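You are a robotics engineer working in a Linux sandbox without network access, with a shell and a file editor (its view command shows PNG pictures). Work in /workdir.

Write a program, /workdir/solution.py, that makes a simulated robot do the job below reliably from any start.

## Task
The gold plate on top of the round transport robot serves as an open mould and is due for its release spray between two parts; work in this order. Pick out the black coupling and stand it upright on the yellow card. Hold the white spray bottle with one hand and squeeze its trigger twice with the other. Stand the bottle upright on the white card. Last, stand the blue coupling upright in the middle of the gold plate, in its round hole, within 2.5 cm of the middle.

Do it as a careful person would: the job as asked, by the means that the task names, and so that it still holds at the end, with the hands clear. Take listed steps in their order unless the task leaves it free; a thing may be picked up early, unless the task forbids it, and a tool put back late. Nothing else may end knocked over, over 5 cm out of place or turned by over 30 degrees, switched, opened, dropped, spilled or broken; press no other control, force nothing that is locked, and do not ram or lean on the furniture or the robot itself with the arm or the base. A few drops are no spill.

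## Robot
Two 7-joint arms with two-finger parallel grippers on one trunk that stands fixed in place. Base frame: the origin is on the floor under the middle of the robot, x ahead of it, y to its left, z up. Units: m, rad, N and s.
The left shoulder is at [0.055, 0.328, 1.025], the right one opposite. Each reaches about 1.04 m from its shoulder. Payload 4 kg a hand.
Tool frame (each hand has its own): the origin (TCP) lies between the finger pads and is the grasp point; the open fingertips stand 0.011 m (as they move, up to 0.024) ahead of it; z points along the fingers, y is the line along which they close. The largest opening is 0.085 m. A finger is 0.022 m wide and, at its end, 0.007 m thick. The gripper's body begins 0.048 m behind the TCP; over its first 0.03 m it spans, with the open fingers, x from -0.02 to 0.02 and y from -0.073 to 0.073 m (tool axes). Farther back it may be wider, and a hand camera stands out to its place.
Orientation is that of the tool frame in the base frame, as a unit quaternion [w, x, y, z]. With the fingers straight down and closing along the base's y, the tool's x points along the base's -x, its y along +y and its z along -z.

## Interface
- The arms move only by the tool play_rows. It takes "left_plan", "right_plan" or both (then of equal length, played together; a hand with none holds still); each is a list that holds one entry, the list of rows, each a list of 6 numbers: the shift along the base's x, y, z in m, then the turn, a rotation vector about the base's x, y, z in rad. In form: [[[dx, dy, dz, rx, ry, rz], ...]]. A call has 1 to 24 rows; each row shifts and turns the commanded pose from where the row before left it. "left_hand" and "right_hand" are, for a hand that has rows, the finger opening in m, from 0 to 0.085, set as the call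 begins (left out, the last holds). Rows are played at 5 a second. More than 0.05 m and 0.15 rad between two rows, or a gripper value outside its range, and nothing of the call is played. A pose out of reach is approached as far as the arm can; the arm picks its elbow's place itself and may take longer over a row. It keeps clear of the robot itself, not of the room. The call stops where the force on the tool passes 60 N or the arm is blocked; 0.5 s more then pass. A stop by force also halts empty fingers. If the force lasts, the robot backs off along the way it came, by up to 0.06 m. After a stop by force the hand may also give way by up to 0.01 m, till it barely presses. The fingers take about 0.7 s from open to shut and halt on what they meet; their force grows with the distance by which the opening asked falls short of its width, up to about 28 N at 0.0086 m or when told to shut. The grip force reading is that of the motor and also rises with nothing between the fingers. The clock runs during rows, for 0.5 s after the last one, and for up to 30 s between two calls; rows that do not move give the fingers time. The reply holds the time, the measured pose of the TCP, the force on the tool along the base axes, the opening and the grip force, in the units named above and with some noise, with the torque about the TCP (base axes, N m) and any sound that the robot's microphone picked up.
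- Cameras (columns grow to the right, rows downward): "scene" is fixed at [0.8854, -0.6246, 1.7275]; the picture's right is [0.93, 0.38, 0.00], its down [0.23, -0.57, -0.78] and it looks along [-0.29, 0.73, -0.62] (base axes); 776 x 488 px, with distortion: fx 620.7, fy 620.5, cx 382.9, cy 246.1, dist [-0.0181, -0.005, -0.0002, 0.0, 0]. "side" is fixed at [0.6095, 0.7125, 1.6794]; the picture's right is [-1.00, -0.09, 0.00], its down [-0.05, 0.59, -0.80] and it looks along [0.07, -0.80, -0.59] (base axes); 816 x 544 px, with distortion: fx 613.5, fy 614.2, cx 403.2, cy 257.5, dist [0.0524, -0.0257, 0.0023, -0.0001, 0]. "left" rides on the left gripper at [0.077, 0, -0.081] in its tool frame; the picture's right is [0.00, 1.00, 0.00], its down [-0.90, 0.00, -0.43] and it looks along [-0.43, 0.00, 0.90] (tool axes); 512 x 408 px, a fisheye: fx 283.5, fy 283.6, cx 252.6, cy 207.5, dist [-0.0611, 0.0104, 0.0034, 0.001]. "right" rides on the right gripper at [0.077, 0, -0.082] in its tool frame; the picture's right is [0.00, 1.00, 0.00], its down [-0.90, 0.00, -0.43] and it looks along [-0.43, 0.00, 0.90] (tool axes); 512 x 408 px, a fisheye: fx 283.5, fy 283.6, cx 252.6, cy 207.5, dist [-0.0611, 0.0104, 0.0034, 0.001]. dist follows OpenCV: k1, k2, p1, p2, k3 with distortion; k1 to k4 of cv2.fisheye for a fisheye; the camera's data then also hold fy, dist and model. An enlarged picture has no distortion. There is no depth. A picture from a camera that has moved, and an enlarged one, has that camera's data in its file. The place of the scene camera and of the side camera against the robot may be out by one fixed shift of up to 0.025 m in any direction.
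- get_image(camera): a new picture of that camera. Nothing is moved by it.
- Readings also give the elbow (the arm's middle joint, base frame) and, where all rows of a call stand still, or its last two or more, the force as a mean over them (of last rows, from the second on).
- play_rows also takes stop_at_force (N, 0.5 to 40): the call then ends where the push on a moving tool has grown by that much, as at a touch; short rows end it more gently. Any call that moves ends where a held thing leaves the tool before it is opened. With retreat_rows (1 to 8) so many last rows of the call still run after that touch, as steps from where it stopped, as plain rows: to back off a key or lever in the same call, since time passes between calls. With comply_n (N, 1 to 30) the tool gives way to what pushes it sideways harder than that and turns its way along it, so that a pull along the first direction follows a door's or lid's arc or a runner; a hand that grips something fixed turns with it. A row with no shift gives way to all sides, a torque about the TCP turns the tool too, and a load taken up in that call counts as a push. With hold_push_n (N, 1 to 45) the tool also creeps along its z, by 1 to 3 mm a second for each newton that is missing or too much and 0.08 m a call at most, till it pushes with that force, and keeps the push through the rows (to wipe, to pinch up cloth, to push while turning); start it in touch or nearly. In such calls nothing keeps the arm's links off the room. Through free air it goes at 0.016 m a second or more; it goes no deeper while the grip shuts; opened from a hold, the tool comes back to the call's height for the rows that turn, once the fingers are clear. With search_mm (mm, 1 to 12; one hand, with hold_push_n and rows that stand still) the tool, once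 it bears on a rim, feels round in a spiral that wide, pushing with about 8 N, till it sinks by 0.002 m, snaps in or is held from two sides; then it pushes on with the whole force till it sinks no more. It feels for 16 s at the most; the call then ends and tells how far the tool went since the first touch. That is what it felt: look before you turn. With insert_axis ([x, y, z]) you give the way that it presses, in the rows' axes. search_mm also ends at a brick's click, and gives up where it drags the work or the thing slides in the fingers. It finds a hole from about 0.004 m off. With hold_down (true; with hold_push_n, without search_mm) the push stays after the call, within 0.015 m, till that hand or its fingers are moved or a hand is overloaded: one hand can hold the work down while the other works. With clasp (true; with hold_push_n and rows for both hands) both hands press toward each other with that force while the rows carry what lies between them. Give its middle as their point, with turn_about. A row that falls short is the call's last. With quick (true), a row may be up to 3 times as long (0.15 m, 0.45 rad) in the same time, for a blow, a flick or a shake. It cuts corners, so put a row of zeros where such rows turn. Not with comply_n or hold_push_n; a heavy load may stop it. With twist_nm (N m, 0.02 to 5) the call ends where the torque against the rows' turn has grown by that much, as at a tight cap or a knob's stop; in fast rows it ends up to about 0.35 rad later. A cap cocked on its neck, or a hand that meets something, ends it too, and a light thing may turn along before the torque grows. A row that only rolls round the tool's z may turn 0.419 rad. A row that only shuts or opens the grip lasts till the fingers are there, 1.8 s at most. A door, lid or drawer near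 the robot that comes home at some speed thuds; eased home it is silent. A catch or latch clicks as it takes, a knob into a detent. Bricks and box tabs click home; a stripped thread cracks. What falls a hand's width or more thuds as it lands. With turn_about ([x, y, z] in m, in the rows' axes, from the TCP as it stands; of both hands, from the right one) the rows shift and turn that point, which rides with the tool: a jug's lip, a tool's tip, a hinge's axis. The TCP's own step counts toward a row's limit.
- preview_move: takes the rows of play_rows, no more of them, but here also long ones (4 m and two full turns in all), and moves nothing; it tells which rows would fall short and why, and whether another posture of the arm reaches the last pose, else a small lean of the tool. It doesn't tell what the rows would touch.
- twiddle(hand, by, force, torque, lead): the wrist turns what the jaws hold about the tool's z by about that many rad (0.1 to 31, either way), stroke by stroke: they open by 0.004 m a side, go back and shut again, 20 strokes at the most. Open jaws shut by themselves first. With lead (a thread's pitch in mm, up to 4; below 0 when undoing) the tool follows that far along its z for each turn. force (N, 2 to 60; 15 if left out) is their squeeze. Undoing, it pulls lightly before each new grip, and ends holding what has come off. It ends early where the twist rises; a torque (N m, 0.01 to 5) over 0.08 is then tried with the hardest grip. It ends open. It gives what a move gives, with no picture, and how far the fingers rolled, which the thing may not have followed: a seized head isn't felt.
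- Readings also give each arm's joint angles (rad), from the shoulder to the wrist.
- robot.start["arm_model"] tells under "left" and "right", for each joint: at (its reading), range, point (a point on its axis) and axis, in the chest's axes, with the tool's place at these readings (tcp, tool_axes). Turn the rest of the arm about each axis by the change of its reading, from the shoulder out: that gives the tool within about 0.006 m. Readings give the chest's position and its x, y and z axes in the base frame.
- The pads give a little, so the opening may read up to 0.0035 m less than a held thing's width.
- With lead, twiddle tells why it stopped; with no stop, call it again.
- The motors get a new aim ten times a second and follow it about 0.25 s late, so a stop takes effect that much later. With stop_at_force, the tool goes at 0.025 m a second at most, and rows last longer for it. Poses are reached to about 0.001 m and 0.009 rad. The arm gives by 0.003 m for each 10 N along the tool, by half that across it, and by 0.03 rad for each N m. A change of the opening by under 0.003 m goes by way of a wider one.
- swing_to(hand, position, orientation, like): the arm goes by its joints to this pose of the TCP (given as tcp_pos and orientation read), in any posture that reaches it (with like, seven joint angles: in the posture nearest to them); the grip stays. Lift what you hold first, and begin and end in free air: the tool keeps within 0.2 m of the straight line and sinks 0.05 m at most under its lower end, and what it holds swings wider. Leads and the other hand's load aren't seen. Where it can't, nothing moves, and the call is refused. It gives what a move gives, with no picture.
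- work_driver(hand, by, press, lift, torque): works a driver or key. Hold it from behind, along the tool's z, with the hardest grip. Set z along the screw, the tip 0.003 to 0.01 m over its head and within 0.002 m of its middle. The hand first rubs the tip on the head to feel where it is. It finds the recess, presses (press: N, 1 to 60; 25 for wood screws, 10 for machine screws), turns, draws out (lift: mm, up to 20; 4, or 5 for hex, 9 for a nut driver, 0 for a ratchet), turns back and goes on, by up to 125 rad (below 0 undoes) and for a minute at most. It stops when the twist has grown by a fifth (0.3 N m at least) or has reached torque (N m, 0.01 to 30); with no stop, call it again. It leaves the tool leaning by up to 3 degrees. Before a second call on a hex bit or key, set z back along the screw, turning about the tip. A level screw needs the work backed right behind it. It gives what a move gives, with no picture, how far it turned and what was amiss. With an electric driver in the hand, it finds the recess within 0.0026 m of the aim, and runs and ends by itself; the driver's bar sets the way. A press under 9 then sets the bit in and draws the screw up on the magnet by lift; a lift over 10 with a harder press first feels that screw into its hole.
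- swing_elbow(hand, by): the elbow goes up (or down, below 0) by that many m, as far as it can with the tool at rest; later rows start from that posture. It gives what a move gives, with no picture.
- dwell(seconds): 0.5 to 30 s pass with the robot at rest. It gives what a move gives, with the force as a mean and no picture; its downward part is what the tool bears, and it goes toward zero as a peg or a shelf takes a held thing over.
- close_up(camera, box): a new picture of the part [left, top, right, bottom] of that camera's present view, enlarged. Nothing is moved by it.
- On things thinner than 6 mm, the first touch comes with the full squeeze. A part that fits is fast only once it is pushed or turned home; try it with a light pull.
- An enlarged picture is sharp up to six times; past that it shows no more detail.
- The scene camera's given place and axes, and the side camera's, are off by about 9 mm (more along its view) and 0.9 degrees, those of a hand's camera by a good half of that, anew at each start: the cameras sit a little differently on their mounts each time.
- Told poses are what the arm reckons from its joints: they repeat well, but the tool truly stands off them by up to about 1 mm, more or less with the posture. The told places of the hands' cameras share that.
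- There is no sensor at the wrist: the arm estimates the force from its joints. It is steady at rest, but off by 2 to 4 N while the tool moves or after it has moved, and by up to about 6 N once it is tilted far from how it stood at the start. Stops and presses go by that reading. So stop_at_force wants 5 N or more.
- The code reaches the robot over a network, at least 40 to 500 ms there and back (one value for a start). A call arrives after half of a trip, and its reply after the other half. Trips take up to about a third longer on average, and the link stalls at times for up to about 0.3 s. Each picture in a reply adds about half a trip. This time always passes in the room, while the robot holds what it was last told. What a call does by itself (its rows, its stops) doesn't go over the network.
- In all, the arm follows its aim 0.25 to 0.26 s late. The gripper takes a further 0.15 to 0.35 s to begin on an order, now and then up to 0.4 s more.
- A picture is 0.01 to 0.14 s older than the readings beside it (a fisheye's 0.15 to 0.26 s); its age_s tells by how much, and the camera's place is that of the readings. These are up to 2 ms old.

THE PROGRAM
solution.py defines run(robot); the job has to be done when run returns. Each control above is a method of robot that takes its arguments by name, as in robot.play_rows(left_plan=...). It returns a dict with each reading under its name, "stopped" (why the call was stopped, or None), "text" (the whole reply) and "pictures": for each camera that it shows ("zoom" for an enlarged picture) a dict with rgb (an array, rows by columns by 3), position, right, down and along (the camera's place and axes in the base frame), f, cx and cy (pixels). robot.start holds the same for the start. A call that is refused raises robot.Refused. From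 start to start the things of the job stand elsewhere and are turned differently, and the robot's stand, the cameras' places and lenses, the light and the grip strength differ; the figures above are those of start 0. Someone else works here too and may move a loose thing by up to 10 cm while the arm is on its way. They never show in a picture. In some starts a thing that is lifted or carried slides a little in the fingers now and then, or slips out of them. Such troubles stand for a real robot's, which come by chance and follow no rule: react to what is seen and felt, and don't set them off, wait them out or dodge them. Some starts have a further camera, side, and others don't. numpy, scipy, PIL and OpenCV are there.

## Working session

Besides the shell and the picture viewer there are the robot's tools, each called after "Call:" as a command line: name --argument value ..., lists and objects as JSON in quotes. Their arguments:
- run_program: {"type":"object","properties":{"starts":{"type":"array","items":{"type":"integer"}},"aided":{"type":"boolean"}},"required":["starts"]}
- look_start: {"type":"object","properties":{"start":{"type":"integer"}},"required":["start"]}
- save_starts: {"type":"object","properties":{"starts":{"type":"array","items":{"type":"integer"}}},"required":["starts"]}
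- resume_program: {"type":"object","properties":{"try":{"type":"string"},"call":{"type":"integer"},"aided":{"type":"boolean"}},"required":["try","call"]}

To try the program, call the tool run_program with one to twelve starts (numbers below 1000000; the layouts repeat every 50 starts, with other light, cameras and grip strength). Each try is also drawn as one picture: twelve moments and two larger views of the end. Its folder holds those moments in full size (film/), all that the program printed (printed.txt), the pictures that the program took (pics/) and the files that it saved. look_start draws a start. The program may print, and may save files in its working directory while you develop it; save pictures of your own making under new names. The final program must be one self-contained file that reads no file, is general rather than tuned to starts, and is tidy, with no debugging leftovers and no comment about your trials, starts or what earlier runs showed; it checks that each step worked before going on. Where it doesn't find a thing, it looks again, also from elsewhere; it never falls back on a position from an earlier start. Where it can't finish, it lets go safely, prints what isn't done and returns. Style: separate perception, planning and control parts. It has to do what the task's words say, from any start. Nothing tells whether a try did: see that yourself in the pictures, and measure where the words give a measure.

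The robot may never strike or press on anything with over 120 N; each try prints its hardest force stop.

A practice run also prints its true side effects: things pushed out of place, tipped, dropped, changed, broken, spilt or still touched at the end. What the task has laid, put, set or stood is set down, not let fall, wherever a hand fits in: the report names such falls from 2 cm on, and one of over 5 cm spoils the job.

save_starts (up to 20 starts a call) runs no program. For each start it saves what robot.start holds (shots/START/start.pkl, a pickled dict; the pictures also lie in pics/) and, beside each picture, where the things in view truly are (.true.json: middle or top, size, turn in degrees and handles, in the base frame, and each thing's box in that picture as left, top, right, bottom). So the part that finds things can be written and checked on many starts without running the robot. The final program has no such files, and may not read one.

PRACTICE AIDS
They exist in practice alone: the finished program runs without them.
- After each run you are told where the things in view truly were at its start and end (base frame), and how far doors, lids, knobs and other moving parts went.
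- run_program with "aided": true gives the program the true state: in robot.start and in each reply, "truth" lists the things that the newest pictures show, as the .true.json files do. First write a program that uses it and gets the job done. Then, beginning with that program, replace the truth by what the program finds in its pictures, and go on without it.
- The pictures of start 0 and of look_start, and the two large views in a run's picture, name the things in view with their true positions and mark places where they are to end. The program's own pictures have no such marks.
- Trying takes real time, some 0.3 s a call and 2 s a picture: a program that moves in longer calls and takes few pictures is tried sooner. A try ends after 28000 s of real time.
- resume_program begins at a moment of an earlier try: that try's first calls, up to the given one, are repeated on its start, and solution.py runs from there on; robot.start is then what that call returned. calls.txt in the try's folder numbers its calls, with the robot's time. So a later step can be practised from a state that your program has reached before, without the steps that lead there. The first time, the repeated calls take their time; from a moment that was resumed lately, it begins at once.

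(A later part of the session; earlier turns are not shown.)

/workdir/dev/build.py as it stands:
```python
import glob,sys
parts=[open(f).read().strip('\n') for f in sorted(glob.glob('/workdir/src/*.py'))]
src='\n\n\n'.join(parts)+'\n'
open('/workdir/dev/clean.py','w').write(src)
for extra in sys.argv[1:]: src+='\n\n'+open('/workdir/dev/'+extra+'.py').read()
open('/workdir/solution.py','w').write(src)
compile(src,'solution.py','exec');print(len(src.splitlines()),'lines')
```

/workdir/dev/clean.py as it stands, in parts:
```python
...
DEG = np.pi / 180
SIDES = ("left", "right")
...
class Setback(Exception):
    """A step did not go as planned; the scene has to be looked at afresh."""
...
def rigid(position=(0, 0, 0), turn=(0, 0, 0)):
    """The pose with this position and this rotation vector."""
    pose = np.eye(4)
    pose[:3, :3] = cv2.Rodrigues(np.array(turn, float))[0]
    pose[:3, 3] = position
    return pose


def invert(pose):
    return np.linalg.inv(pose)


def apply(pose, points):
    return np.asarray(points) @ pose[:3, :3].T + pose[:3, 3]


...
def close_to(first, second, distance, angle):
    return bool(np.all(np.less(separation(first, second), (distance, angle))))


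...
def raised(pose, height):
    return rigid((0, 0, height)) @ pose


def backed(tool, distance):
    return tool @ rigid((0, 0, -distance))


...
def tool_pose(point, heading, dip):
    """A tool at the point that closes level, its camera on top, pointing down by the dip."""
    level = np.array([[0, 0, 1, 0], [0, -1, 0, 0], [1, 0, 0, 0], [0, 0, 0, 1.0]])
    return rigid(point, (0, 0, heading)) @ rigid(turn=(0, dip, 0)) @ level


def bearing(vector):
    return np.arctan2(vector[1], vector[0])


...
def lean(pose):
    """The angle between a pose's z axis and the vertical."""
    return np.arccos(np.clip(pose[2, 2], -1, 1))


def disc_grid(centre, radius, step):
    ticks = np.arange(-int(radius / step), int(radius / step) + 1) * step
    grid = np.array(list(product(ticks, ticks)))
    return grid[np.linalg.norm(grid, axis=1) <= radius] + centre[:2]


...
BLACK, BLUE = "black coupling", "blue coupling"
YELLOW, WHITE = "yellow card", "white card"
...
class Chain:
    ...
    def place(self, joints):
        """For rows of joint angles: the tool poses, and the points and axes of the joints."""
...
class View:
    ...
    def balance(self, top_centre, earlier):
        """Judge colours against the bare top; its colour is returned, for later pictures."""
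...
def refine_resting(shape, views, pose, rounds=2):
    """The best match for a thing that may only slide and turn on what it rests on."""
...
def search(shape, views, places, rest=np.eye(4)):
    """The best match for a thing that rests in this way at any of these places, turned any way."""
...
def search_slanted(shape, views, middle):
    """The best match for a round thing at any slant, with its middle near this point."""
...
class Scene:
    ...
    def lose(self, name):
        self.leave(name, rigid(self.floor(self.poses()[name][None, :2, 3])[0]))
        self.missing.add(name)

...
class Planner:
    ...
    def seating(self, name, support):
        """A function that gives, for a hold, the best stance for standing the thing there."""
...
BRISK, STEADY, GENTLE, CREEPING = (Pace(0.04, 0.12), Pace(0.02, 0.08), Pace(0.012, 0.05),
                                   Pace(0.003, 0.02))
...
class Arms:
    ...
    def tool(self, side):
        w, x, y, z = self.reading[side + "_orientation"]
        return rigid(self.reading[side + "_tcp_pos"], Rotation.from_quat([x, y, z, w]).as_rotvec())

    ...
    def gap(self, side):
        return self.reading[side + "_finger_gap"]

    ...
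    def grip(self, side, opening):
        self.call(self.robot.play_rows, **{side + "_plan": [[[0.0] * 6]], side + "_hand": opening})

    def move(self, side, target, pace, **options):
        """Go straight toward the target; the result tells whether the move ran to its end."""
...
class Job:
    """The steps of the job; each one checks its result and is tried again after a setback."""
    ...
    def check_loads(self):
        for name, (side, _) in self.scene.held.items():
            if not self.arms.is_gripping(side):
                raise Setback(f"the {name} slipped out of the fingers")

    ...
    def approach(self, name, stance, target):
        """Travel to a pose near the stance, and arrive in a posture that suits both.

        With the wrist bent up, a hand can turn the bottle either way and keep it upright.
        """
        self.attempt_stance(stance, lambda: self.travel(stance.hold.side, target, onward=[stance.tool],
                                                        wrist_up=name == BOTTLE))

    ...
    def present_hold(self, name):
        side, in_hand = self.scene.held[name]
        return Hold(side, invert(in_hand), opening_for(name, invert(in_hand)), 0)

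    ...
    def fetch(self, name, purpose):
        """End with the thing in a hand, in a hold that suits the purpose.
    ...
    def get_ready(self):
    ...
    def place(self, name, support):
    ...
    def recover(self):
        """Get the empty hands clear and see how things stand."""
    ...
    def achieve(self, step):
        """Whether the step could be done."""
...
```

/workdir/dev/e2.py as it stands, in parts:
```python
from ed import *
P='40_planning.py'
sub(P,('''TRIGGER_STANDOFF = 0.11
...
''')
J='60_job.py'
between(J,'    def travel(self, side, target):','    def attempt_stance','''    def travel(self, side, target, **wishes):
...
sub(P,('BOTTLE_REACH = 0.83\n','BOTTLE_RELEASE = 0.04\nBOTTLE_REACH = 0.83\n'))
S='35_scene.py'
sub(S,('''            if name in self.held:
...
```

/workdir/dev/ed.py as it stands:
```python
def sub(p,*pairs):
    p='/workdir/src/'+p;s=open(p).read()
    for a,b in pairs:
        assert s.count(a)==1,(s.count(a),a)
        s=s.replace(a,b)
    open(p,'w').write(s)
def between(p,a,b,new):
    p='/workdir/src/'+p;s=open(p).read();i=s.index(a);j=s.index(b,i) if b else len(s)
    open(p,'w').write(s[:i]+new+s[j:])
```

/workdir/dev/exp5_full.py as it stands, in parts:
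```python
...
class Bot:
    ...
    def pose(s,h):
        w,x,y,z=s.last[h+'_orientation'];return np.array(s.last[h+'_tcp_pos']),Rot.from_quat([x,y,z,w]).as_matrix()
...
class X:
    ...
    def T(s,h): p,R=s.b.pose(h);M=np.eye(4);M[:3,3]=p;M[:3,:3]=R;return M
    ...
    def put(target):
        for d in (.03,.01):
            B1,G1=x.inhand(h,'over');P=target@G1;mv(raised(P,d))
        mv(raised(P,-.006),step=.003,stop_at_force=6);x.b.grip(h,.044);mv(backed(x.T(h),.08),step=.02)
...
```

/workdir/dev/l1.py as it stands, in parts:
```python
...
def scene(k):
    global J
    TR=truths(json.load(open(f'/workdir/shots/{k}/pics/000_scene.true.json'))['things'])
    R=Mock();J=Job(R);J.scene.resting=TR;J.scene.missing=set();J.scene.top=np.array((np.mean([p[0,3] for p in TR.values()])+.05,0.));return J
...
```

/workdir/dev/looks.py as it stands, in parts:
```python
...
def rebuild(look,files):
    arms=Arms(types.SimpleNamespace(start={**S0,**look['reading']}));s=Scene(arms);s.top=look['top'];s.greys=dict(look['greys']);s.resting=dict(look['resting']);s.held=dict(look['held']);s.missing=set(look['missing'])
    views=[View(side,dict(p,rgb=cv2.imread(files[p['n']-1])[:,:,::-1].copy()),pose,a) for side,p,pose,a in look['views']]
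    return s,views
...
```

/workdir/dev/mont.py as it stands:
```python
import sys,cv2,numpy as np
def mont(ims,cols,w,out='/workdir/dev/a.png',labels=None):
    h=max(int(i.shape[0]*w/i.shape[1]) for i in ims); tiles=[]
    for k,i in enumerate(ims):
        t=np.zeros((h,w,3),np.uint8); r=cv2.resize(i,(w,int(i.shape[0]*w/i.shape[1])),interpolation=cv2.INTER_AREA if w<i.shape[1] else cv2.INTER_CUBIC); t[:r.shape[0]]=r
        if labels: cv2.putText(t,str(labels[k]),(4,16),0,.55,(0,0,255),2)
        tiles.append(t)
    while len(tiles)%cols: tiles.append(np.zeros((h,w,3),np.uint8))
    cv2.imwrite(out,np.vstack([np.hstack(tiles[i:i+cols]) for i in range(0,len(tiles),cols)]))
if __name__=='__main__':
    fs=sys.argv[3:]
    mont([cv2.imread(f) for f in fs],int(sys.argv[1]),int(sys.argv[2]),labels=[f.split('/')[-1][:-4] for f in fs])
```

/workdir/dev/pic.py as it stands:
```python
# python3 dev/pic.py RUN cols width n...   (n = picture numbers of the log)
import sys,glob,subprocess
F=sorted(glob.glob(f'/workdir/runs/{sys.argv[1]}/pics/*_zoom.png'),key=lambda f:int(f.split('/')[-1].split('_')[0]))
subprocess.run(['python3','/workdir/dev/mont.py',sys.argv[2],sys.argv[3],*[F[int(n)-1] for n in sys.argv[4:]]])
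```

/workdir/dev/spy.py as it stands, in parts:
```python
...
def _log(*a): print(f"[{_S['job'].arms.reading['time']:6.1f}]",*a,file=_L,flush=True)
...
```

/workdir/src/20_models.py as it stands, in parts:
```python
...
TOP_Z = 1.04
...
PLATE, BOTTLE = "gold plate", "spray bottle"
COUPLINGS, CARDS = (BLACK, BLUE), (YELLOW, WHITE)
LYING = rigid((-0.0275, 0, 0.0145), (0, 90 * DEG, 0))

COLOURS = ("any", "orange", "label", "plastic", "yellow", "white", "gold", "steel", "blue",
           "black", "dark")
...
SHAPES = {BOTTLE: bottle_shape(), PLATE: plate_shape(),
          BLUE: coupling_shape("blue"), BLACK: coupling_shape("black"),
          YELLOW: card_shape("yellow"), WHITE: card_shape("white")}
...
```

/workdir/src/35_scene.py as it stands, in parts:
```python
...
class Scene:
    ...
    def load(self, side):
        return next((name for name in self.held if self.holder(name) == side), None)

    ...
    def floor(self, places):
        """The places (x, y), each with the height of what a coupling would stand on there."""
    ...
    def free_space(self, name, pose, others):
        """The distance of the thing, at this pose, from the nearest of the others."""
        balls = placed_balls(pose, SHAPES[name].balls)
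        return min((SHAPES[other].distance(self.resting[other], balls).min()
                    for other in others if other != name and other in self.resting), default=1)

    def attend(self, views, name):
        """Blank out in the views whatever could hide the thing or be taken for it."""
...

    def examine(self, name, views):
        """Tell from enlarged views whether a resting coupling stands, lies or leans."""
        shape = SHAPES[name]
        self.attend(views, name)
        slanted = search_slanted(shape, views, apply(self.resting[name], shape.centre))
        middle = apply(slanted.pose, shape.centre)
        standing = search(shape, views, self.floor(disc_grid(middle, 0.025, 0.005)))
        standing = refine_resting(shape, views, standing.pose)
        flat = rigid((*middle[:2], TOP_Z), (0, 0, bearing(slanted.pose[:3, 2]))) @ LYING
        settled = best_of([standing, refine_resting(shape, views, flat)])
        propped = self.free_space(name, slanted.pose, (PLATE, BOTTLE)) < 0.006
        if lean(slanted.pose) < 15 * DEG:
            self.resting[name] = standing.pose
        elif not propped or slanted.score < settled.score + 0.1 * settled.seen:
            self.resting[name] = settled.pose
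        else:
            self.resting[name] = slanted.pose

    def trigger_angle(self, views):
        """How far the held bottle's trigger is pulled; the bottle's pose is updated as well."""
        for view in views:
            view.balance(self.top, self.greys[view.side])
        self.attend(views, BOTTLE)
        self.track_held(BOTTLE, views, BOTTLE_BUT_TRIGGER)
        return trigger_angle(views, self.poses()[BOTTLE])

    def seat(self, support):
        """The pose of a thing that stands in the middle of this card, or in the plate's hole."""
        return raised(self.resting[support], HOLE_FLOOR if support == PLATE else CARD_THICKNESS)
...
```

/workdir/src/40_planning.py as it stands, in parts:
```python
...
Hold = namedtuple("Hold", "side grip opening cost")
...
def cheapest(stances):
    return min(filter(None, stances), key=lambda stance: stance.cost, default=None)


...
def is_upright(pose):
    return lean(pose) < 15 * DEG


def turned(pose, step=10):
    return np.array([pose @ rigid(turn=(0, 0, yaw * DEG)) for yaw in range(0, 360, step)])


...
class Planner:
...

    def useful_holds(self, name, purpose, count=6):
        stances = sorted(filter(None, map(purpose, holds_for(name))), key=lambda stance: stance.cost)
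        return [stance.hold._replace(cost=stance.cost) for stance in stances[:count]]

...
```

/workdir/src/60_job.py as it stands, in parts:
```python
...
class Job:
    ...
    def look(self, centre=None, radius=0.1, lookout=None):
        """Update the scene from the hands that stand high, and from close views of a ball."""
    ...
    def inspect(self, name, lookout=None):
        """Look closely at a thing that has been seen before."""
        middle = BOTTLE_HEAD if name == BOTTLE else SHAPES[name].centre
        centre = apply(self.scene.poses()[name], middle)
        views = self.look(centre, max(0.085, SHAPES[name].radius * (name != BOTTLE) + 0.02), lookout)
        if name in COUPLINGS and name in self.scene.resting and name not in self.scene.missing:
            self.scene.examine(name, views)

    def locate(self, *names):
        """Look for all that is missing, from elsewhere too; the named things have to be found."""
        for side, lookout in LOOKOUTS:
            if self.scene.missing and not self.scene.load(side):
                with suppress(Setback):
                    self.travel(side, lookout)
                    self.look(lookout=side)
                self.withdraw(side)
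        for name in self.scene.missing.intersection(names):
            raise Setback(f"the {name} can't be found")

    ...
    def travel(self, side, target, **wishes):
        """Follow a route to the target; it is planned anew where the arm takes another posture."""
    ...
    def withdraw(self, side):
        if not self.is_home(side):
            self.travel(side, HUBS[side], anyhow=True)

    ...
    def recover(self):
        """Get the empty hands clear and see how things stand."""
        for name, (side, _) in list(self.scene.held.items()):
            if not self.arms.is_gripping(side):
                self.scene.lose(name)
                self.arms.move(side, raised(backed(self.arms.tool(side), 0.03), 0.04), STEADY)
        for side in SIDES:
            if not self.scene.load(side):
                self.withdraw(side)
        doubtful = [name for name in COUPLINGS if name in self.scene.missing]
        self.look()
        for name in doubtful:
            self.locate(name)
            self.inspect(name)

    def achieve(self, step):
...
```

Call:
run_program --starts '[3,22,23]' --aided true

```text
start 3: the program ran to its end; ended at 241 s after 149 calls; force stops 0; side effects: none; picture: runs/027_start3/film.png
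truly, at the start (base frame, m): black coupling middle [0.788, 0.129, 1.075], turned -45.0 degrees; index card middle [0.509, 0.028, 1.041], turned -135.0 degrees; spray bottle middle [0.887, -0.084, 1.175], turned 118.0 degrees; spray bottle trigger middle [0.904, -0.116, 1.265], turned to -0.0 degrees (shut 0.0, open 20.0); index card middle [0.564, -0.187, 1.041], turned 51.0 degrees; blue coupling middle [0.552, 0.15, 1.067], turned -178.0 degrees; large tool plate middle [0.784, 0.137, 1.07], turned -65.0 degrees
truly, at the end (base frame, m): black coupling middle [0.511, 0.029, 1.07], turned -49.0 degrees; index card middle [0.509, 0.028, 1.041], turned -135.0 degrees; spray bottle middle [0.566, -0.193, 1.177], turned -151.0 degrees; spray bottle trigger middle [0.598, -0.175, 1.267], turned to -0.0 degrees (shut 0.0, open 20.0); index card middle [0.564, -0.187, 1.041], turned 51.0 degrees; blue coupling middle [0.786, 0.131, 1.075], turned -131.0 degrees; large tool plate middle [0.784, 0.137, 1.07], turned -65.0 degrees
truly, parts that move: spray bottle trigger turns from 0 (shut) to 20 (open) degrees: -0 at the start, -0 to 19 on the way, -0 at the end; transport robot power switch turns from 0 (shut) to 90 (open) degrees: 90 at the start, 90 to 90 on the way, 90 at the end
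undone [] regrasps 0 clicks 2 pics 59 cpu38

start 22: the program ran to its end; ended at 384 s after 216 calls; force stops 0; side effects: none; picture: runs/027_start22/film.png
truly, at the start (base frame, m): black coupling middle [0.761, 0.013, 1.075], turned -45.0 degrees; index card middle [0.565, 0.127, 1.041], turned -118.0 degrees; spray bottle middle [0.76, -0.251, 1.175], turned -74.0 degrees; spray bottle trigger middle [0.75, -0.215, 1.265], turned to -0.0 degrees (shut 0.0, open 20.0); index card middle [0.604, -0.195, 1.041], turned -141.0 degrees; blue coupling middle [0.672, 0.216, 1.067], turned -38.0 degrees; large tool plate middle [0.757, 0.021, 1.07], turned -65.0 degrees
truly, at the end (base frame, m): black coupling middle [0.572, 0.129, 1.07], turned -42.0 degrees; index card middle [0.565, 0.127, 1.041], turned -118.0 degrees; spray bottle middle [0.606, -0.203, 1.177], turned -153.0 degrees; spray bottle trigger middle [0.638, -0.186, 1.267], turned to -0.0 degrees (shut 0.0, open 20.0); index card middle [0.604, -0.195, 1.041], turned -141.0 degrees; blue coupling middle [0.759, 0.013, 1.075], turned -7.0 degrees; large tool plate middle [0.757, 0.021, 1.07], turned -65.0 degrees
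truly, parts that move: spray bottle trigger turns from 0 (shut) to 20 (open) degrees: -0 at the start, -0 to 20 on the way, -0 at the end; transport robot stop button slides from 0 (shut) to 8 (open) mm: 0 at the start, 0 to 0 on the way, 0 at the end; load booking button slides from 0 (shut) to 4 (open) mm: -0 at the start, -0 to -0 on the way, -0 at the end; transport robot power switch turns from 0 (shut) to 90 (open) degrees: 90 at the start, 90 to 90 on the way, 90 at the end
Setback: the blue coupling slipped out of the fingers.
undone [] regrasps 0 clicks 2 pics 86 cpu60

start 23: the program ran to its end; ended at 298 s after 183 calls; force stops 0; side effects: none; picture: runs/027_start23/film.png
truly, at the start (base frame, m): black coupling middle [0.718, 0.056, 1.075], turned -45.0 degrees; index card middle [0.418, 0.016, 1.041], turned 92.0 degrees; spray bottle middle [0.755, -0.156, 1.175], turned -137.0 degrees; spray bottle trigger middle [0.782, -0.131, 1.265], turned to -0.0 degrees (shut 0.0, open 20.0); index card middle [0.584, -0.112, 1.041], turned 164.0 degrees; blue coupling middle [0.617, 0.3, 1.067], turned -142.0 degrees; large tool plate middle [0.714, 0.064, 1.07], turned -65.0 degrees; load booking button middle [0.681, 0.417, 0.835], slid to -0.0 (shut 0.0, open 0.004)
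truly, at the end (base frame, m): black coupling middle [0.418, 0.016, 1.07], turned -73.0 degrees; index card middle [0.418, 0.016, 1.041], turned 92.0 degrees; spray bottle middle [0.581, -0.119, 1.177], turned 163.0 degrees; spray bottle trigger middle [0.616, -0.13, 1.267], turned to -0.0 degrees (shut 0.0, open 20.0); index card middle [0.584, -0.112, 1.041], turned 164.0 degrees; blue coupling middle [0.718, 0.054, 1.075], turned -117.0 degrees; large tool plate middle [0.714, 0.064, 1.07], turned -65.0 degrees
truly, parts that move: spray bottle trigger turns from 0 (shut) to 20 (open) degrees: -0 at the start, -0 to 20 on the way, -0 at the end; load booking button slides from 0 (shut) to 4 (open) mm: -0 at the start, -0 to -0 on the way, -0 at the end; transport robot stop button slides from 0 (shut) to 8 (open) mm: 0 at the start, 0 to 0 on the way, 0 at the end; transport robot power switch turns from 0 (shut) to 90 (open) degrees: 90 at the start, 90 to 90 on the way, 90 at the end
Setback: the blue coupling does not stand as it should on the gold plate.
Setback: no hand can get at the blue coupling.
Setback: no hand can get at the blue coupling.
Setback: no hand can get at the blue coupling.
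Setback: no hand can get at the blue coupling.
Setback: no hand can get at the blue coupling.
undone ['stand the blue coupling on the gold plate'] regrasps 0 clicks 2 pics 73 cpu64
```

```bash
cd /workdir && cat dev/bl.py | head -20; grep -n "examine\|SETBACK\|blue coupling " runs/027_start23/log.txt | tail -24 | cut -c1-170; grep -n "look#" runs/027_start23/log.txt | tail -9
```

```text
import sys,re
# bottle log: python3 dev/bl.py RUN_startK t0 t1
t0,t1=float(sys.argv[2]),float(sys.argv[3]);t=0;name=sys.argv[4] if len(sys.argv)>4 else 'spray bottle'
for l in open(f'/workdir/runs/{sys.argv[1]}/log.txt'):
    l=l.rstrip()
    if l.startswith('['): t=float(l[1:7])
    if not t0<=t<=t1: continue
    if l.startswith('  '):
        if l.strip().startswith(name): print('    ',l.strip()[15:])
    elif 'route' not in l and 'calibrate' not in l:
        l=re.sub(r' q\[.*?\]','',l);l=re.sub(r'pics\[.*?\]','',l) if 'p' not in sys.argv else l;l=re.sub(r' +',' ',l).replace('missing[]','');print(l[:170])
65:      blue coupling    [0.618 0.299 1.04 ] a0.64 seen9 e+1,-1,+1 lean0/0
78:      blue coupling    [0.618 0.299 1.04 ] a0.64 seen10 e+1,-1,+1 lean0/0
92:      blue coupling    [0.618 0.299 1.04 ] a0.65 seen9 e+1,-1,+1 lean0/0
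129:      blue coupling    [0.618 0.299 1.04 ] a0.00 seen0 e+1,-1,+1 lean0/0
143:      blue coupling    [0.618 0.299 1.04 ] a0.00 seen0 e+1,-1,+1 lean0/0
154:      blue coupling    [0.618 0.299 1.04 ] a0.67 seen17 e+1,-1,+1 lean0/0
159:[ 232.0] pick blue coupling left [0.618 0.299 1.091] h-20 dip50 x0.6 grip[ 0.  0. 51.] c1.5 | park - 0.8s
165:      blue coupling    [0.618 0.299 1.04 ] a0.78 seen33 e+1,-1,+1 lean0/0
170:[ 239.5] examine blue coupling [0.618 0.299 1.04 ] axis[0. 0. 1.] 0.7s
171:[ 239.5] pick blue coupling left [0.618 0.299 1.091] h-20 dip50 x0.6 grip[ 0.  0. 51.] c1.2 | park - 0.7s
186:      blue coupling  H [0.716 0.056 1.092] a0.97 seen16 e+0,+0,-2 lean1/0
200:      blue coupling    [0.719 0.053 1.048] a0.71 seen15 e+1,-1,+1 lean0/0
201:[ 274.1] examine blue coupling [0.715 0.055 1.054] axis[ 0.81 -0.59  0.  ] 0.8s
202:[ 274.1] !! SETBACK in place the blue coupling does not stand as it should on the gold plate
209:      blue coupling    [0.715 0.055 1.054] a0.68 seen7 e+19,-15,-20 lean90/0
210:[ 277.4] !! SETBACK in pick no hand can get at the blue coupling
217:      blue coupling    [0.715 0.055 1.054] a0.69 seen7 e+19,-15,-20 lean90/0
218:[ 282.8] !! SETBACK in pick no hand can get at the blue coupling
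225:      blue coupling    [0.715 0.055 1.054] a0.69 seen7 e+19,-15,-20 lean90/0
226:[ 287.4] !! SETBACK in pick no hand can get at the blue coupling
233:      blue coupling    [0.715 0.055 1.054] a0.68 seen7 e+19,-15,-20 lean90/0
234:[ 292.6] !! SETBACK in pick no hand can get at the blue coupling
241:      blue coupling    [0.715 0.055 1.054] a0.69 seen7 e+19,-15,-20 lean90/0
242:[ 298.1] !! SETBACK in pick no hand can get at the blue coupling
152:[ 232.0] look#22 pics[50, 51, 52, 53] 0.7s missing[]
163:[ 239.5] look#23 pics[54, 55, 56] 0.6s missing[]
180:[ 256.4] look#25 pics[57, 58, 59] 0.9s missing[]
194:[ 274.1] look#26 pics[60, 61, 62, 63] 0.9s missing[]
203:[ 277.4] look#28 pics[64, 65] 1.2s missing[]
211:[ 282.8] look#29 pics[66, 67] 1.0s missing[]
219:[ 287.4] look#30 pics[68, 69] 1.1s missing[]
227:[ 292.6] look#31 pics[70, 71] 1.2s missing[]
235:[ 298.1] look#32 pics[72, 73] 0.5s missing[]
```

```bash
cd /workdir && python3 dev/pic.py 027_start23 4 380 60 61 62 63 && cat src/30_perception.py; cat dev/looks.py
```

```text
# ======================================================================================
# Perception: models are matched to the colours in enlarged pictures of the hand cameras
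# ======================================================================================

Match = namedtuple("Match", "pose score agreement seen")


def picture_pose(picture):
    """The camera's pose as a picture tells it: x right, y down, z along the view."""
    pose = rigid(picture["position"])
    axes = np.column_stack([picture["right"], picture["down"], picture["along"]])
    pose[:3, :3] = Rotation.from_matrix(axes).as_matrix()
    return pose


def pinhole(picture, points):
    """The pixels of points that are given in the camera's frame."""
    depth = np.maximum(points[..., 2:], 0.01)
    return points[..., :2] / depth * picture["f"] + (picture["cx"], picture["cy"])


def sample(image, pixels):
    return map_coordinates(image, [pixels[..., 1], pixels[..., 0]], order=1, mode="nearest")


def log_grey(picture, blur):
    return cv2.GaussianBlur(np.log(picture["rgb"].mean(axis=2) + 12), (0, 0), blur)


def fit_mount(picture, told):
    """The camera's true pose in the tool frame, from a picture of the open gripper, or None."""
    points, along, light = gripper_edges()

    def pixels(where, error):
        return pinhole(picture, apply(invert(nudged(told, error[:3], error[3:])), where))

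    grey, error = log_grey(picture, 1.5), np.zeros(6)
    for span, count in ((0.021, 29), (0.0015, 7)):
        shifts = error[:3] + np.array(list(product(np.linspace(-span, span, count), repeat=3)))
        lighter, darker = (sample(grey, pixels(points + side * light - shifts[:, None], np.zeros(6)))
                           for side in (0.0012, -0.0012))
        error[:3] = shifts[np.tanh((lighter - darker) / 0.4).mean(axis=1).argmax()]

    grey = np.exp(log_grey(picture, 0.8))
    for span in (4, 3, 2):
        at = pixels(points, error)
        normal = (pixels(points + 1e-4 * along, error) - at) @ np.array([[0, 1], [-1, 0]])
        normal /= np.linalg.norm(normal, axis=1, keepdims=True)
        normal *= np.sign(((pixels(points + 1e-4 * light, error) - at) * normal).sum(1))[:, None]
        steps = np.arange(-span, span + 0.01, 0.2)
        rise = np.stack([sample(grey, at + (step + 0.6) * normal)
                         - sample(grey, at + (step - 0.6) * normal) for step in steps], axis=1)
        edge = steps[rise.argmax(axis=1)]
        sharp = (rise.max(axis=1) > 0.05 * sample(grey, at)) & (np.abs(edge) < span - 0.1)
        found = at + edge[:, None] * normal

        def misfit(trial):
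            off = ((pixels(points, trial) - found) * normal).sum(axis=1) * sharp
            return np.r_[off / 0.4, trial[:3] / 0.005, trial[3:] / 0.006]

        result = least_squares(misfit, error, loss="soft_l1", x_scale=0.01)
        error = result.x
    if (sharp & (np.abs(result.fun[:-6]) < 2)).mean() < 0.6:
        return None
    return nudged(told, error[:3], error[3:])


def shading(places, levels, bare):
    """The top's smooth brightness at these places, fitted to the levels of the bare ones."""
    x, y = (places - places[bare].mean(axis=0)).T / TOP_RADIUS
    terms, fit = np.c_[np.ones_like(x), x, y, x * x, x * y, y * y], np.zeros(6)
    for _ in range(5):
        near = bare & (np.abs(levels - 1 - terms @ fit) < 0.1)
        stiffness = 1 + 0.003 * near.sum() * np.array([0, 1, 1, 1, 1, 1])
        fit = np.linalg.solve(terms[near].T @ terms[near] + np.diag(stiffness),
                              terms[near].T @ (levels[near] - 1))
    return np.clip(1 + terms @ fit, 0.85, 1.35)


def colour_maps(rgb, grey, light):
    """For each of COLOURS, how well each pixel suits it, from -1 to 1.

    Grey is the top's colour, and light its brightness at each pixel as a share of that.
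    """
    def above(value, limit, width):
        return np.clip((value - limit) / width, -1, 1)

    def all_of(*maps):
        return np.minimum.reduce(maps)

    red, green, blue = cv2.split(cv2.GaussianBlur((rgb / grey).astype(np.float32), (0, 0), 0.7))
    value = np.maximum.reduce([red, green, blue]) + 0.02
    redness, yellowness = (red - green) / value, (green - blue) / value
    warmth = redness + yellowness
    orange = all_of(above(redness, 0.28, 0.1), above(yellowness, 0.06, 0.08), above(value, 0.25, 0.1))
    yellow = all_of(above(yellowness, 0.38, 0.1), above(-redness, -0.3, 0.1), above(value, 0.85, 0.2))
    gold = all_of(above(yellowness, 0.14, 0.06), above(-redness, -0.3, 0.08), -yellow)
    white = all_of(above((red + green + blue) / (3 * light), 1.15, 0.1), above(-np.abs(warmth), -0.22, 0.08))
    dark = above(-value, -0.64, 0.12)
    bluish = above(-warmth, 0.22, 0.1)
    maps = {"any": 0 * value, "orange": orange, "label": 0.25 * orange + 0.05,
            "plastic": -0.3 * np.maximum(orange, 0) + 0.02 * white,
            "yellow": yellow, "white": white, "gold": gold, "steel": -gold,
            "blue": np.maximum(bluish, np.minimum(dark, 0) - 0.1), "dark": all_of(dark, -bluish),
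            "black": all_of(dark, above(-np.abs(warmth) * value, -0.085, 0.04))}
    return np.stack([maps[name] for name in COLOURS])


class View:
    """One enlarged picture, with its camera's true pose and the arms as they stood."""

    def __init__(self, side, picture, pose, arms):
        self.side, self.picture, self.pose, self.arms = side, picture, pose, arms
        self.to_camera = invert(pose)
        self.size = np.array(picture["rgb"].shape[1::-1])
        self.colours = self.maps = self.open = None

    def pixels(self, points):
        return pinhole(self.picture, apply(self.to_camera, points))

    def inside(self, pixels):
        return ((pixels >= 0) & (pixels <= self.size - 1)).all(axis=-1)

    def distance(self, points):
        return np.linalg.norm(points - self.pose[:3, 3], axis=-1)

    def balance(self, top_centre, earlier):
        """Judge colours against the bare top; its colour is returned, for later pictures."""
        rgb, data = self.picture["rgb"], self.picture
        rows, columns = np.mgrid[0:self.size[1]:4, 0:self.size[0]:4].reshape(2, -1)
        rays = np.c_[columns - data["cx"], rows - data["cy"], np.full(rows.size, data["f"])]
        rays = rays @ self.pose[:3, :3].T
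        ground = self.pose[:3, 3] + rays * (TOP_Z - self.pose[2, 3]) / np.minimum(rays[:, 2:], -1)
        on_top = np.linalg.norm(ground[:, :2] - top_centre, axis=1) < TOP_RADIUS - 0.01
        shades = rgb[rows, columns].astype(float)
        grey = np.median(shades[on_top], axis=0) if earlier is None else earlier
        ratios, light = shades / grey, np.ones(len(shades))
        level = ratios.mean(axis=1)
        bare = on_top & (np.ptp(ratios, axis=1) < 0.1 * level) & (level > 0.65) & (level < 1.45)
        if bare.sum() > 400:
            typical = np.percentile(level[bare], 40)
            grey = np.median(shades[bare & (np.abs(level - typical) < 0.12)], axis=0)
            light = shading(ground[:, :2], (shades / grey).mean(axis=1), bare)
        light, backdrop = (cv2.resize(values.reshape(rgb[::4, ::4, 0].shape).astype(np.float32), self.size)
                           for values in (light, on_top))
        self.colours = colour_maps(rgb, grey, light)
        self.colours[[COLOURS.index(name) for name in ("black", "dark", "white")]] *= backdrop
        return grey

    def cover(self, bodies):
        """A mask of the pixels that these convex bodies cover."""
        mask = np.zeros(self.size[::-1], np.uint8)
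        for points in bodies:
            if apply(self.to_camera, points)[:, 2].min() > 0.02:
                cv2.fillConvexPoly(mask, cv2.convexHull(self.pixels(points).astype(np.int32)), 1)
        return cv2.dilate(mask, np.ones((5, 5), np.uint8))

    def prepare(self, bodies, gold, point=None):
        """Leave out of matching what these bodies cover, and the arms (nearer than the point).

        Black takes on the tint of what is round it, so any dark shade passes for it, except
        in front of the gold bodies, whose shadows are just as dark.
        """
        hidden = self.cover(bodies)
        nearer_than = np.inf if point is None else self.distance(point)
        local = apply(self.to_camera, self.arms[:, :3])
        for centre, radius, pixel in zip(local, self.arms[:, 3], pinhole(self.picture, local)):
            if centre[2] > 1.6 * radius + 0.015 and np.linalg.norm(centre) < nearer_than:
                size = self.picture["f"] * (radius + 0.002) * np.linalg.norm(centre) / centre[2] ** 2
                cv2.circle(hidden, (int(pixel[0]), int(pixel[1])), int(size), 1, -1)
        self.open = 1 - hidden
        self.maps = self.colours * self.open
        np.copyto(self.maps[COLOURS.index("black")], self.maps[COLOURS.index("dark")],
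                  where=self.cover(gold) == 0)

    def paint(self, shape, pose):
        """The thing's colour numbers as this view would show them, and where in the picture."""
        to_camera = self.to_camera @ pose
        eye = invert(to_camera)[:3, 3]
        pixels = pinhole(self.picture, apply(to_camera, shape.points))
        low = np.clip(pixels.min(axis=0), 0, self.size - 1).astype(int)
        high = np.clip(pixels.max(axis=0) + 2, low + 1, self.size).astype(int)
        canvas = np.zeros((high - low)[::-1], np.uint8)
        for part in shape.far_to_near(eye):
            facing = [decal for decal in part.decals if (eye - decal.points[0]) @ decal.normal > 0]
            for piece in [part] + facing:
                outline = (pinhole(self.picture, apply(to_camera, piece.points)) - low) * 16
                cv2.fillConvexPoly(canvas, cv2.convexHull(outline.astype(np.int32)), piece.colour,
                                   shift=4)
        return canvas, np.s_[low[1]:high[1], low[0]:high[0]]

    def evidence(self, shape, pose):
        """For the thing at this pose: the whole support, that of its key colour, and the area
        of that colour in open view. All are areas at the thing, weighted by nearness."""
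        canvas, window = self.paint(shape, pose)
        suits = np.take_along_axis(self.maps[(slice(None), *window)], canvas[None], axis=0)[0]
        key = canvas == shape.key
        distance = self.distance(apply(pose, shape.centre))
        weight = (distance / self.picture["f"]) ** 2 * min(0.3 / distance, 1.5)
        return weight * np.array([suits.sum(), suits[key].sum(), self.open[window][key].sum()])


def judge(shape, pose, views):
    score, key, area = sum(view.evidence(shape, pose) for view in views)
    return Match(pose, score, key / max(area, 1e-9), area)


def refine(shape, views, place, steps, rounds=2, stiffness=0):
    """The best match near place(0); place turns parameters, of the sizes in steps, into a pose.

    The stiffness is the share of the support that a step away from place(0) has to gain.
    """
    def cost(x):
        match = judge(shape, place(x * steps), views)
        return stiffness * match.seen * (x @ x) - match.score

    steps, best = np.array(steps), np.zeros(len(steps))
    for scale in 0.4 ** np.arange(rounds):
        simplex = best + scale * np.vstack([np.zeros(len(steps)), np.eye(len(steps))])
        best = minimize(cost, best, method="Nelder-Mead",
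                        options={"initial_simplex": simplex, "xatol": 0.08 * scale,
                                 "fatol": np.inf, "maxfev": 35 * len(steps)}).x
    return judge(shape, place(best * steps), views)


def is_round(shape, pose):
    """Whether turning the thing about the vertical changes nothing."""
    return shape.period == 0 and abs(pose[2, 2]) > 0.99


def refine_resting(shape, views, pose, rounds=2):
    """The best match for a thing that may only slide and turn on what it rests on."""
    if is_round(shape, pose):
        return refine(shape, views, lambda x: nudged(pose, (*x, 0)), (0.005, 0.005), rounds)
    pivot = rigid(apply(pose, shape.centre))
    return refine(shape, views, lambda x: pivot @ rigid((x[0], x[1], 0), (0, 0, x[2]))
                  @ invert(pivot) @ pose, (0.007, 0.007, 0.15), rounds)


def best_of(matches):
    return max(matches, key=lambda match: match.score)


def search(shape, views, places, rest=np.eye(4)):
    """The best match for a thing that rests in this way at any of these places, turned any way."""
    count = 1 if is_round(shape, rest) else round((shape.period or 2 * np.pi) / (15 * DEG))
    turns = [rigid(turn=(0, 0, 15 * DEG * k)) @ rest for k in range(count)]
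    support = np.zeros((count, len(places)))
    for view in views:
        blur = 0.003 * view.picture["f"] / view.distance(places.mean(axis=0))
        suits = cv2.GaussianBlur(view.maps[shape.key], (0, 0), blur)
        for k, turn in enumerate(turns):
            pixels = view.pixels(places[:, None] + apply(turn, shape.probes))
            support[k] += (sample(suits, pixels) * view.inside(pixels)).mean(axis=1)
    matches = []
    for _ in range(40):
        k, index = np.unravel_index(support.argmax(), support.shape)
        matches.append(judge(shape, nudged(turns[k], places[index]), views))
        near = np.linalg.norm(places - places[index], axis=1) < 0.2 * shape.radius
        support[np.ix_(np.arange(k - 1, k + 2) % count, near)] = -np.inf
    matches.sort(key=lambda match: -match.score)
    return best_of(refine_resting(shape, views, match.pose, rounds=1) for match in matches[:4])


def search_slanted(shape, views, middle):
    """The best match for a round thing at any slant, with its middle near this point."""
    def refine_free(pose, rounds):
        pivot = pose @ rigid(shape.centre)
        return refine(shape, views, lambda x: nudged(pivot, x[:3]) @ rigid(turn=(*x[3:], 0))
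                      @ rigid(-shape.centre), (0.005, 0.005, 0.005, 0.25, 0.25), rounds)

    matches = [judge(shape, rigid(middle, (0, 0, yaw * DEG)) @ rigid(turn=(0, slant * DEG, 0))
                     @ rigid(-shape.centre), views)
               for slant, yaw in product((25, 55, 85), range(0, 360, 30))]
    matches.sort(key=lambda match: -match.score)
    pose = best_of(refine_free(match.pose, 1) for match in matches[:4]).pose
    reverse = pose @ rigid(2 * shape.centre, (np.pi, 0, 0))
    return best_of(refine_free(start, 2) for start in (pose, reverse))


def refine_held(shape, views, tool, in_hand):
    """The best match for a thing between the pads, which may have slid and turned there."""
    if shape.period == 0:
        return refine(shape, views, lambda x: tool @ rigid((x[0], 0, x[1]), (0, x[2], 0)) @ in_hand,
                      (0.002, 0.002, 0.2), stiffness=0.015)
    return refine(shape, views, lambda x: tool @ rigid((x[0], 0, x[1]), x[2:]) @ in_hand,
                  (0.003, 0.003, 0.06, 0.05, 0.05), stiffness=0.003)


def trigger_angle(views, bottle):
    """How far the trigger of the bottle at this pose is pulled."""
    return max(np.arange(-4, 26) * DEG,
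               key=lambda angle: judge(TRIGGER, bottle @ pulled(angle), views).score)


def find_top(views):
    """The middle of the round top, from the step from its grey to its black rim, or None."""
    rim = oval(1, 0, count=72)
    greys = [log_grey(view.picture, 1.0) for view in views]
    centre = np.array([0.7, 0.0])
    for radius, step in ((0.3, 0.005), (0.008, 0.002)):
        places = disc_grid(centre, radius, step)
        places = np.c_[places, np.full(len(places), TOP_Z)][:, None]
        contrast = 0
        for view, grey in zip(views, greys):
            inner, outer = (sample(grey, view.pixels(places + rim * (TOP_RADIUS + side)))
                            for side in (-0.006, 0.003))
            contrast = contrast + np.tanh((inner - outer) / 0.3).mean(axis=1) / len(views)
        centre = places[contrast.argmax(), 0, :2]
    return centre if contrast.max() > 0.3 else None
import pickle,glob,sys,types
exec(open('/workdir/dev/clean.py').read())
np.set_printoptions(precision=3,suppress=True,linewidth=200)
S0=pickle.load(open('/workdir/shots/0/start.pkl','rb'))
def load(run):
    d=glob.glob(f'/workdir/runs/{run}*')[0];return pickle.load(open(d+'/looks.pkl','rb')),sorted(glob.glob(d+'/pics/*_zoom.png'))
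def rebuild(look,files):
    arms=Arms(types.SimpleNamespace(start={**S0,**look['reading']}));s=Scene(arms);s.top=look['top'];s.greys=dict(look['greys']);s.resting=dict(look['resting']);s.held=dict(look['held']);s.missing=set(look['missing'])
    views=[View(side,dict(p,rgb=cv2.imread(files[p['n']-1])[:,:,::-1].copy()),pose,a) for side,p,pose,a in look['views']]
    return s,views
def overlay(s,views,name,pose=None,crop=None):
    s.attend(views,name);out=[];sh=SHAPES[name];pose=s.poses()[name] if pose is None else pose
    for v in views:
        im=v.picture['rgb'][:,:,::-1].copy();m=cv2.applyColorMap(((v.maps[sh.key]+1)*127).astype(np.uint8),cv2.COLORMAP_JET)
        c,w=v.paint(sh,pose);full=np.zeros(im.shape[:2],np.uint8);full[w]=c==sh.key
        cs=cv2.findContours(full,cv2.RETR_LIST,cv2.CHAIN_APPROX_NONE)[0];cv2.drawContours(m,cs,-1,(255,255,255),1)
        both=[im,m]
        if crop:
            ctr=apply(pose,BOTTLE_HEAD if name==BOTTLE else sh.centre);px=v.pixels(ctr);r=crop*v.picture['f']/v.distance(ctr)
            M=np.array([[150/r,0,150-px[0]*150/r],[0,150/r,150-px[1]*150/r]]);both=[cv2.warpAffine(b,M,(300,300),flags=cv2.INTER_CUBIC) for b in both]
        out.append(np.vstack(both))
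    return np.hstack(out)
if __name__=='__main__':
    L,F=load(sys.argv[1]);name=[n for n in SHAPES if n.startswith(sys.argv[2])][0];rows=[]
    for k in sys.argv[3:]:
        s,views=rebuild(L[int(k)],F);s.update(views);rows.append(overlay(s,views,name,crop=.06 if name in COUPLINGS else .12))
        print(k,s.poses()[name][:3,3],judge(SHAPES[name],s.poses()[name],views)[1:],s.greys)
    w=max(r.shape[1] for r in rows);cv2.imwrite('/workdir/dev/a.png',np.vstack([np.pad(r,((0,0),(0,w-r.shape[1]),(0,0))) for r in rows]))
```

View /workdir/dev/a.png

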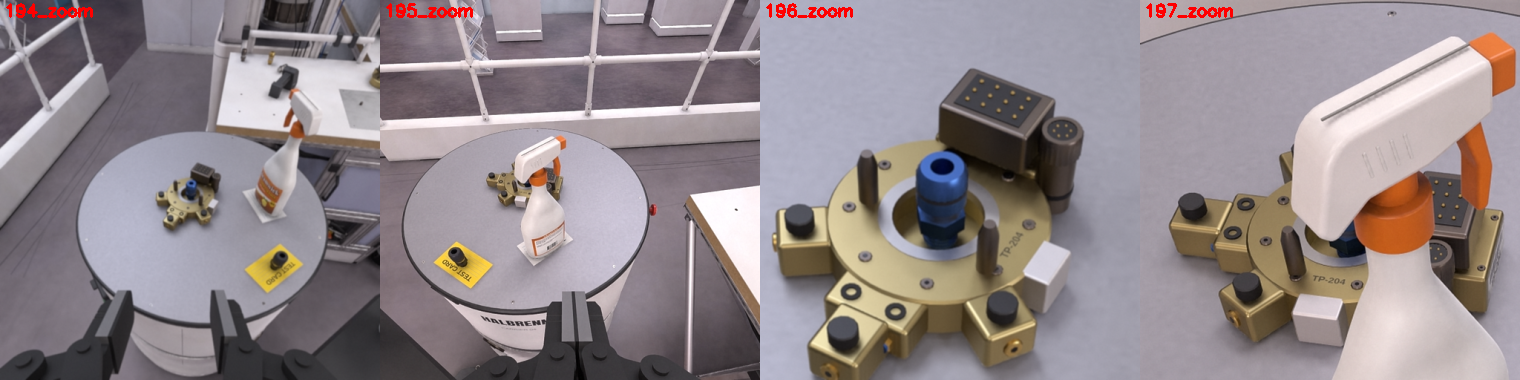

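```bash
cd /workdir && cat > dev/e3.py <<'EOF'
from ed import *
between('35_scene.py','    def examine(self','    def trigger_angle','''    def examine(self, name, views):
        """Tell from enlarged views whether a resting coupling stands, lies or leans.

        Several poses may look alike from one side, so the less usual ones have to match better.
        """
        shape = SHAPES[name]
        self.attend(views, name)
        slanted = search_slanted(shape, views, apply(self.resting[name], shape.centre))
        middle = apply(slanted.pose, shape.centre)
        standing = search(shape, views, self.floor(disc_grid(middle, 0.025, 0.005)))
        options = [(refine_resting(shape, views, standing.pose), 0)]
        if lean(slanted.pose) > 15 * DEG:
            flat = rigid((*middle[:2], TOP_Z), (0, 0, bearing(slanted.pose[:3, 2]))) @ LYING
            flat = refine_resting(shape, views, flat)
            if self.has_room(name, flat.pose):
                options.append((flat, 0.02))
            if PLATE in self.resting and close_to(rigid(middle), self.resting[PLATE], 0.07, np.inf):
                leaning = search(shape, views, self.resting[PLATE][None, :3, 3], LEANING)
                options.append((refine_resting(shape, views, leaning.pose), 0.05))
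            if self.free_space(name, slanted.pose, (PLATE, BOTTLE)) < 0.006:
                options.append((slanted, 0.15))
        best, _ = max(options, key=lambda option: option[0].score - option[1] * slanted.seen)
        self.resting[name] = best.pose

    def has_room(self, name, pose):
        return self.free_space(name, pose, [PLATE]) > -0.005

''')
sub('20_models.py',('''LYING = rigid((-0.0275, 0, 0.0145), (0, 90 * DEG, 0))
''','''LYING = rigid((-0.0275, 0, 0.0145), (0, 90 * DEG, 0))
LEANING = rigid((-0.022, 0, 0.0167), (0, 61 * DEG, 0))
'''))
sub('40_planning.py',('''    def useful_holds(self''','''    def viewpoint(self, name):
        """A stance, other than the earlier ones, from which an empty hand has a close view of the thing."""
        middle = rigid(apply(self.scene.resting[name], SHAPES[name].centre))
        stance = cheapest(self.stance(name, Hold(side, backed(tool_pose((0, 0, 0), 0, dip * DEG), 0.11),
                                                 self.arms.gap(side), 0), turned(middle))
                          for side, dip in product(SIDES, (40, 65)) if not self.scene.load(side))
        if stance is None:
            raise Setback(f"no hand can get a close view of the {name}")
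        self.failed.append((stance.hold.side, stance.tool))
        return stance

    def useful_holds(self'''))
sub('60_job.py',('''        doubtful = [name for name in COUPLINGS if name in self.scene.missing]
        self.look()
        for name in doubtful:
            self.locate(name)
            self.inspect(name)
''','''        doubtful = self.scene.missing.intersection(COUPLINGS)
        self.look()
        for name in COUPLINGS:
            if name in doubtful or name in self.scene.resting and not is_upright(self.scene.resting[name]):
                self.locate(name)
                self.peer(name)
'''),
('''    def locate(self, *names):''','''    def peer(self, name):
        """Inspect a coupling, and from close by as well unless it is seen to stand."""
        self.inspect(name)
        if not is_upright(self.scene.resting[name]):
            stance = self.planner.viewpoint(name)
            self.travel(stance.hold.side, stance.tool)
            self.inspect(name)
            self.withdraw(stance.hold.side)

    def locate(self, *names):'''))
EOF
PYTHONPATH=dev python3 dev/e3.py && python3 dev/build.py && cat > dev/x1.py <<'EOF'
__name__='x';exec(open('/workdir/dev/looks.py').read())
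import os,time
# re-run every examine of the given runs; compare with the truth
for d in sys.argv[1:]:
  for dd in sorted(glob.glob(f'/workdir/runs/{d}*')):
    if not os.path.exists(dd+'/looks.pkl'): continue
    L=pickle.load(open(dd+'/looks.pkl','rb'));F=sorted(glob.glob(dd+'/pics/*_zoom.png'));out=[]
    for i,l in enumerate(L):
        if l['kind']!='examine': continue
        name=l['arg'];T=[t for t in L[i-1]['truth'] or [] if t['name']==name]
        if not T: continue
        s,views=rebuild(l,F)
        for v in views: v.balance(s.top,s.greys.get(v.side))
        s.examine(name,views);p=s.resting[name];e=np.linalg.norm(apply(p,(0,0,.0275))-T[0]['centre'])*1e3
        ok=abs(lean(p)/DEG-T[0]['tilt'])<12 and e<6
        out.append('.' if ok and T[0]['tilt']<5 else f" {'' if ok else '!!'}#{i}:{name[:3]} v{len(views)} {lean(p)/DEG:.0f}/{T[0]['tilt']} e{e:.0f} ")
    print(os.path.basename(dd),''.join(out),flush=True)
EOF
(python3 dev/x1.py 023 024 > /tmp/a1 2>&1 &); python3 dev/x1.py 027 026 025 022; sleep 30; cat /tmp/a1
```

```text
1950 lines
027_start22 .......
027_start23 ....
027_start3 ....
026_start1 ....
026_start23 ....
026_start5 ......
025_start1 ..
025_start23 ....
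025_start27 ....
023_start0 ....
023_start14 ....
023_start22 . #5:bla v4 61/61 e3 
023_start23 ... #46:blu v4 90/85 e1  #48:blu v3 90/85 e4  #51:blu v4 90/85 e1  #53:blu v3 90/85 e1  #56:blu v3 90/85 e1  #59:blu v4 90/85 e2  #61:blu v3 90/85 e2 ...
023_start27 ..
023_start3 . #5:bla v4 61/61 e2 
023_start5 ..
023_start8 ......
```

```bash
cd /workdir && cat > dev/tip.py <<'EOF'
def run(robot):
    job=_S['job']=Job(robot);job.get_ready();rng=np.random.default_rng();res=[]
    try:
      for az in rng.uniform(0,360)+np.arange(3)*120:
        def tip():
            purpose=lambda: job.planner.seating(BLACK,PLATE)
            job.fetch(BLACK,purpose);put=purpose()(job.present_hold(BLACK));side=put.hold.side
            job.approach(BLACK,put,raised(put.tool,.045))
            foot=rigid(put.pose[:3,3]);d=np.array([np.cos(az*DEG),np.sin(az*DEG),0])
            T=rigid((0,0,.007)-.006*d)@foot@rigid(turn=np.cross((0,0,1),d)*22*DEG)@invert(foot)@put.tool
            job.arms.move(side,raised(T,.02),GENTLE);job.arms.move(side,T,GENTLE,stop_at_force=10);job.check_loads()
            job.arms.grip(side,.06);job.scene.lose(BLACK);job.arms.move(side,raised(job.arms.tool(side),.07),GENTLE);job.recover()
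        if not job.achieve(tip): break
        p=job.scene.resting[BLACK];t0=job.arms.reading['time'];_log('=== tipped',az)
        ok=job.achieve(lambda:job.place(BLACK,YELLOW))
        print(f"t{t0:.0f} lean{lean(p)/DEG:.0f} az{bearing(p[:3,2])/DEG:.0f} ->",ok,f"{job.arms.reading['time']-t0:.0f}s")
        if not ok: break
    except Exception: _log(_tb.format_exc());raise
    finally: _pk.dump(_S['looks'],open('looks.pkl','wb'))
EOF
python3 dev/build.py spy few tip
```

```text
2058 lines
```

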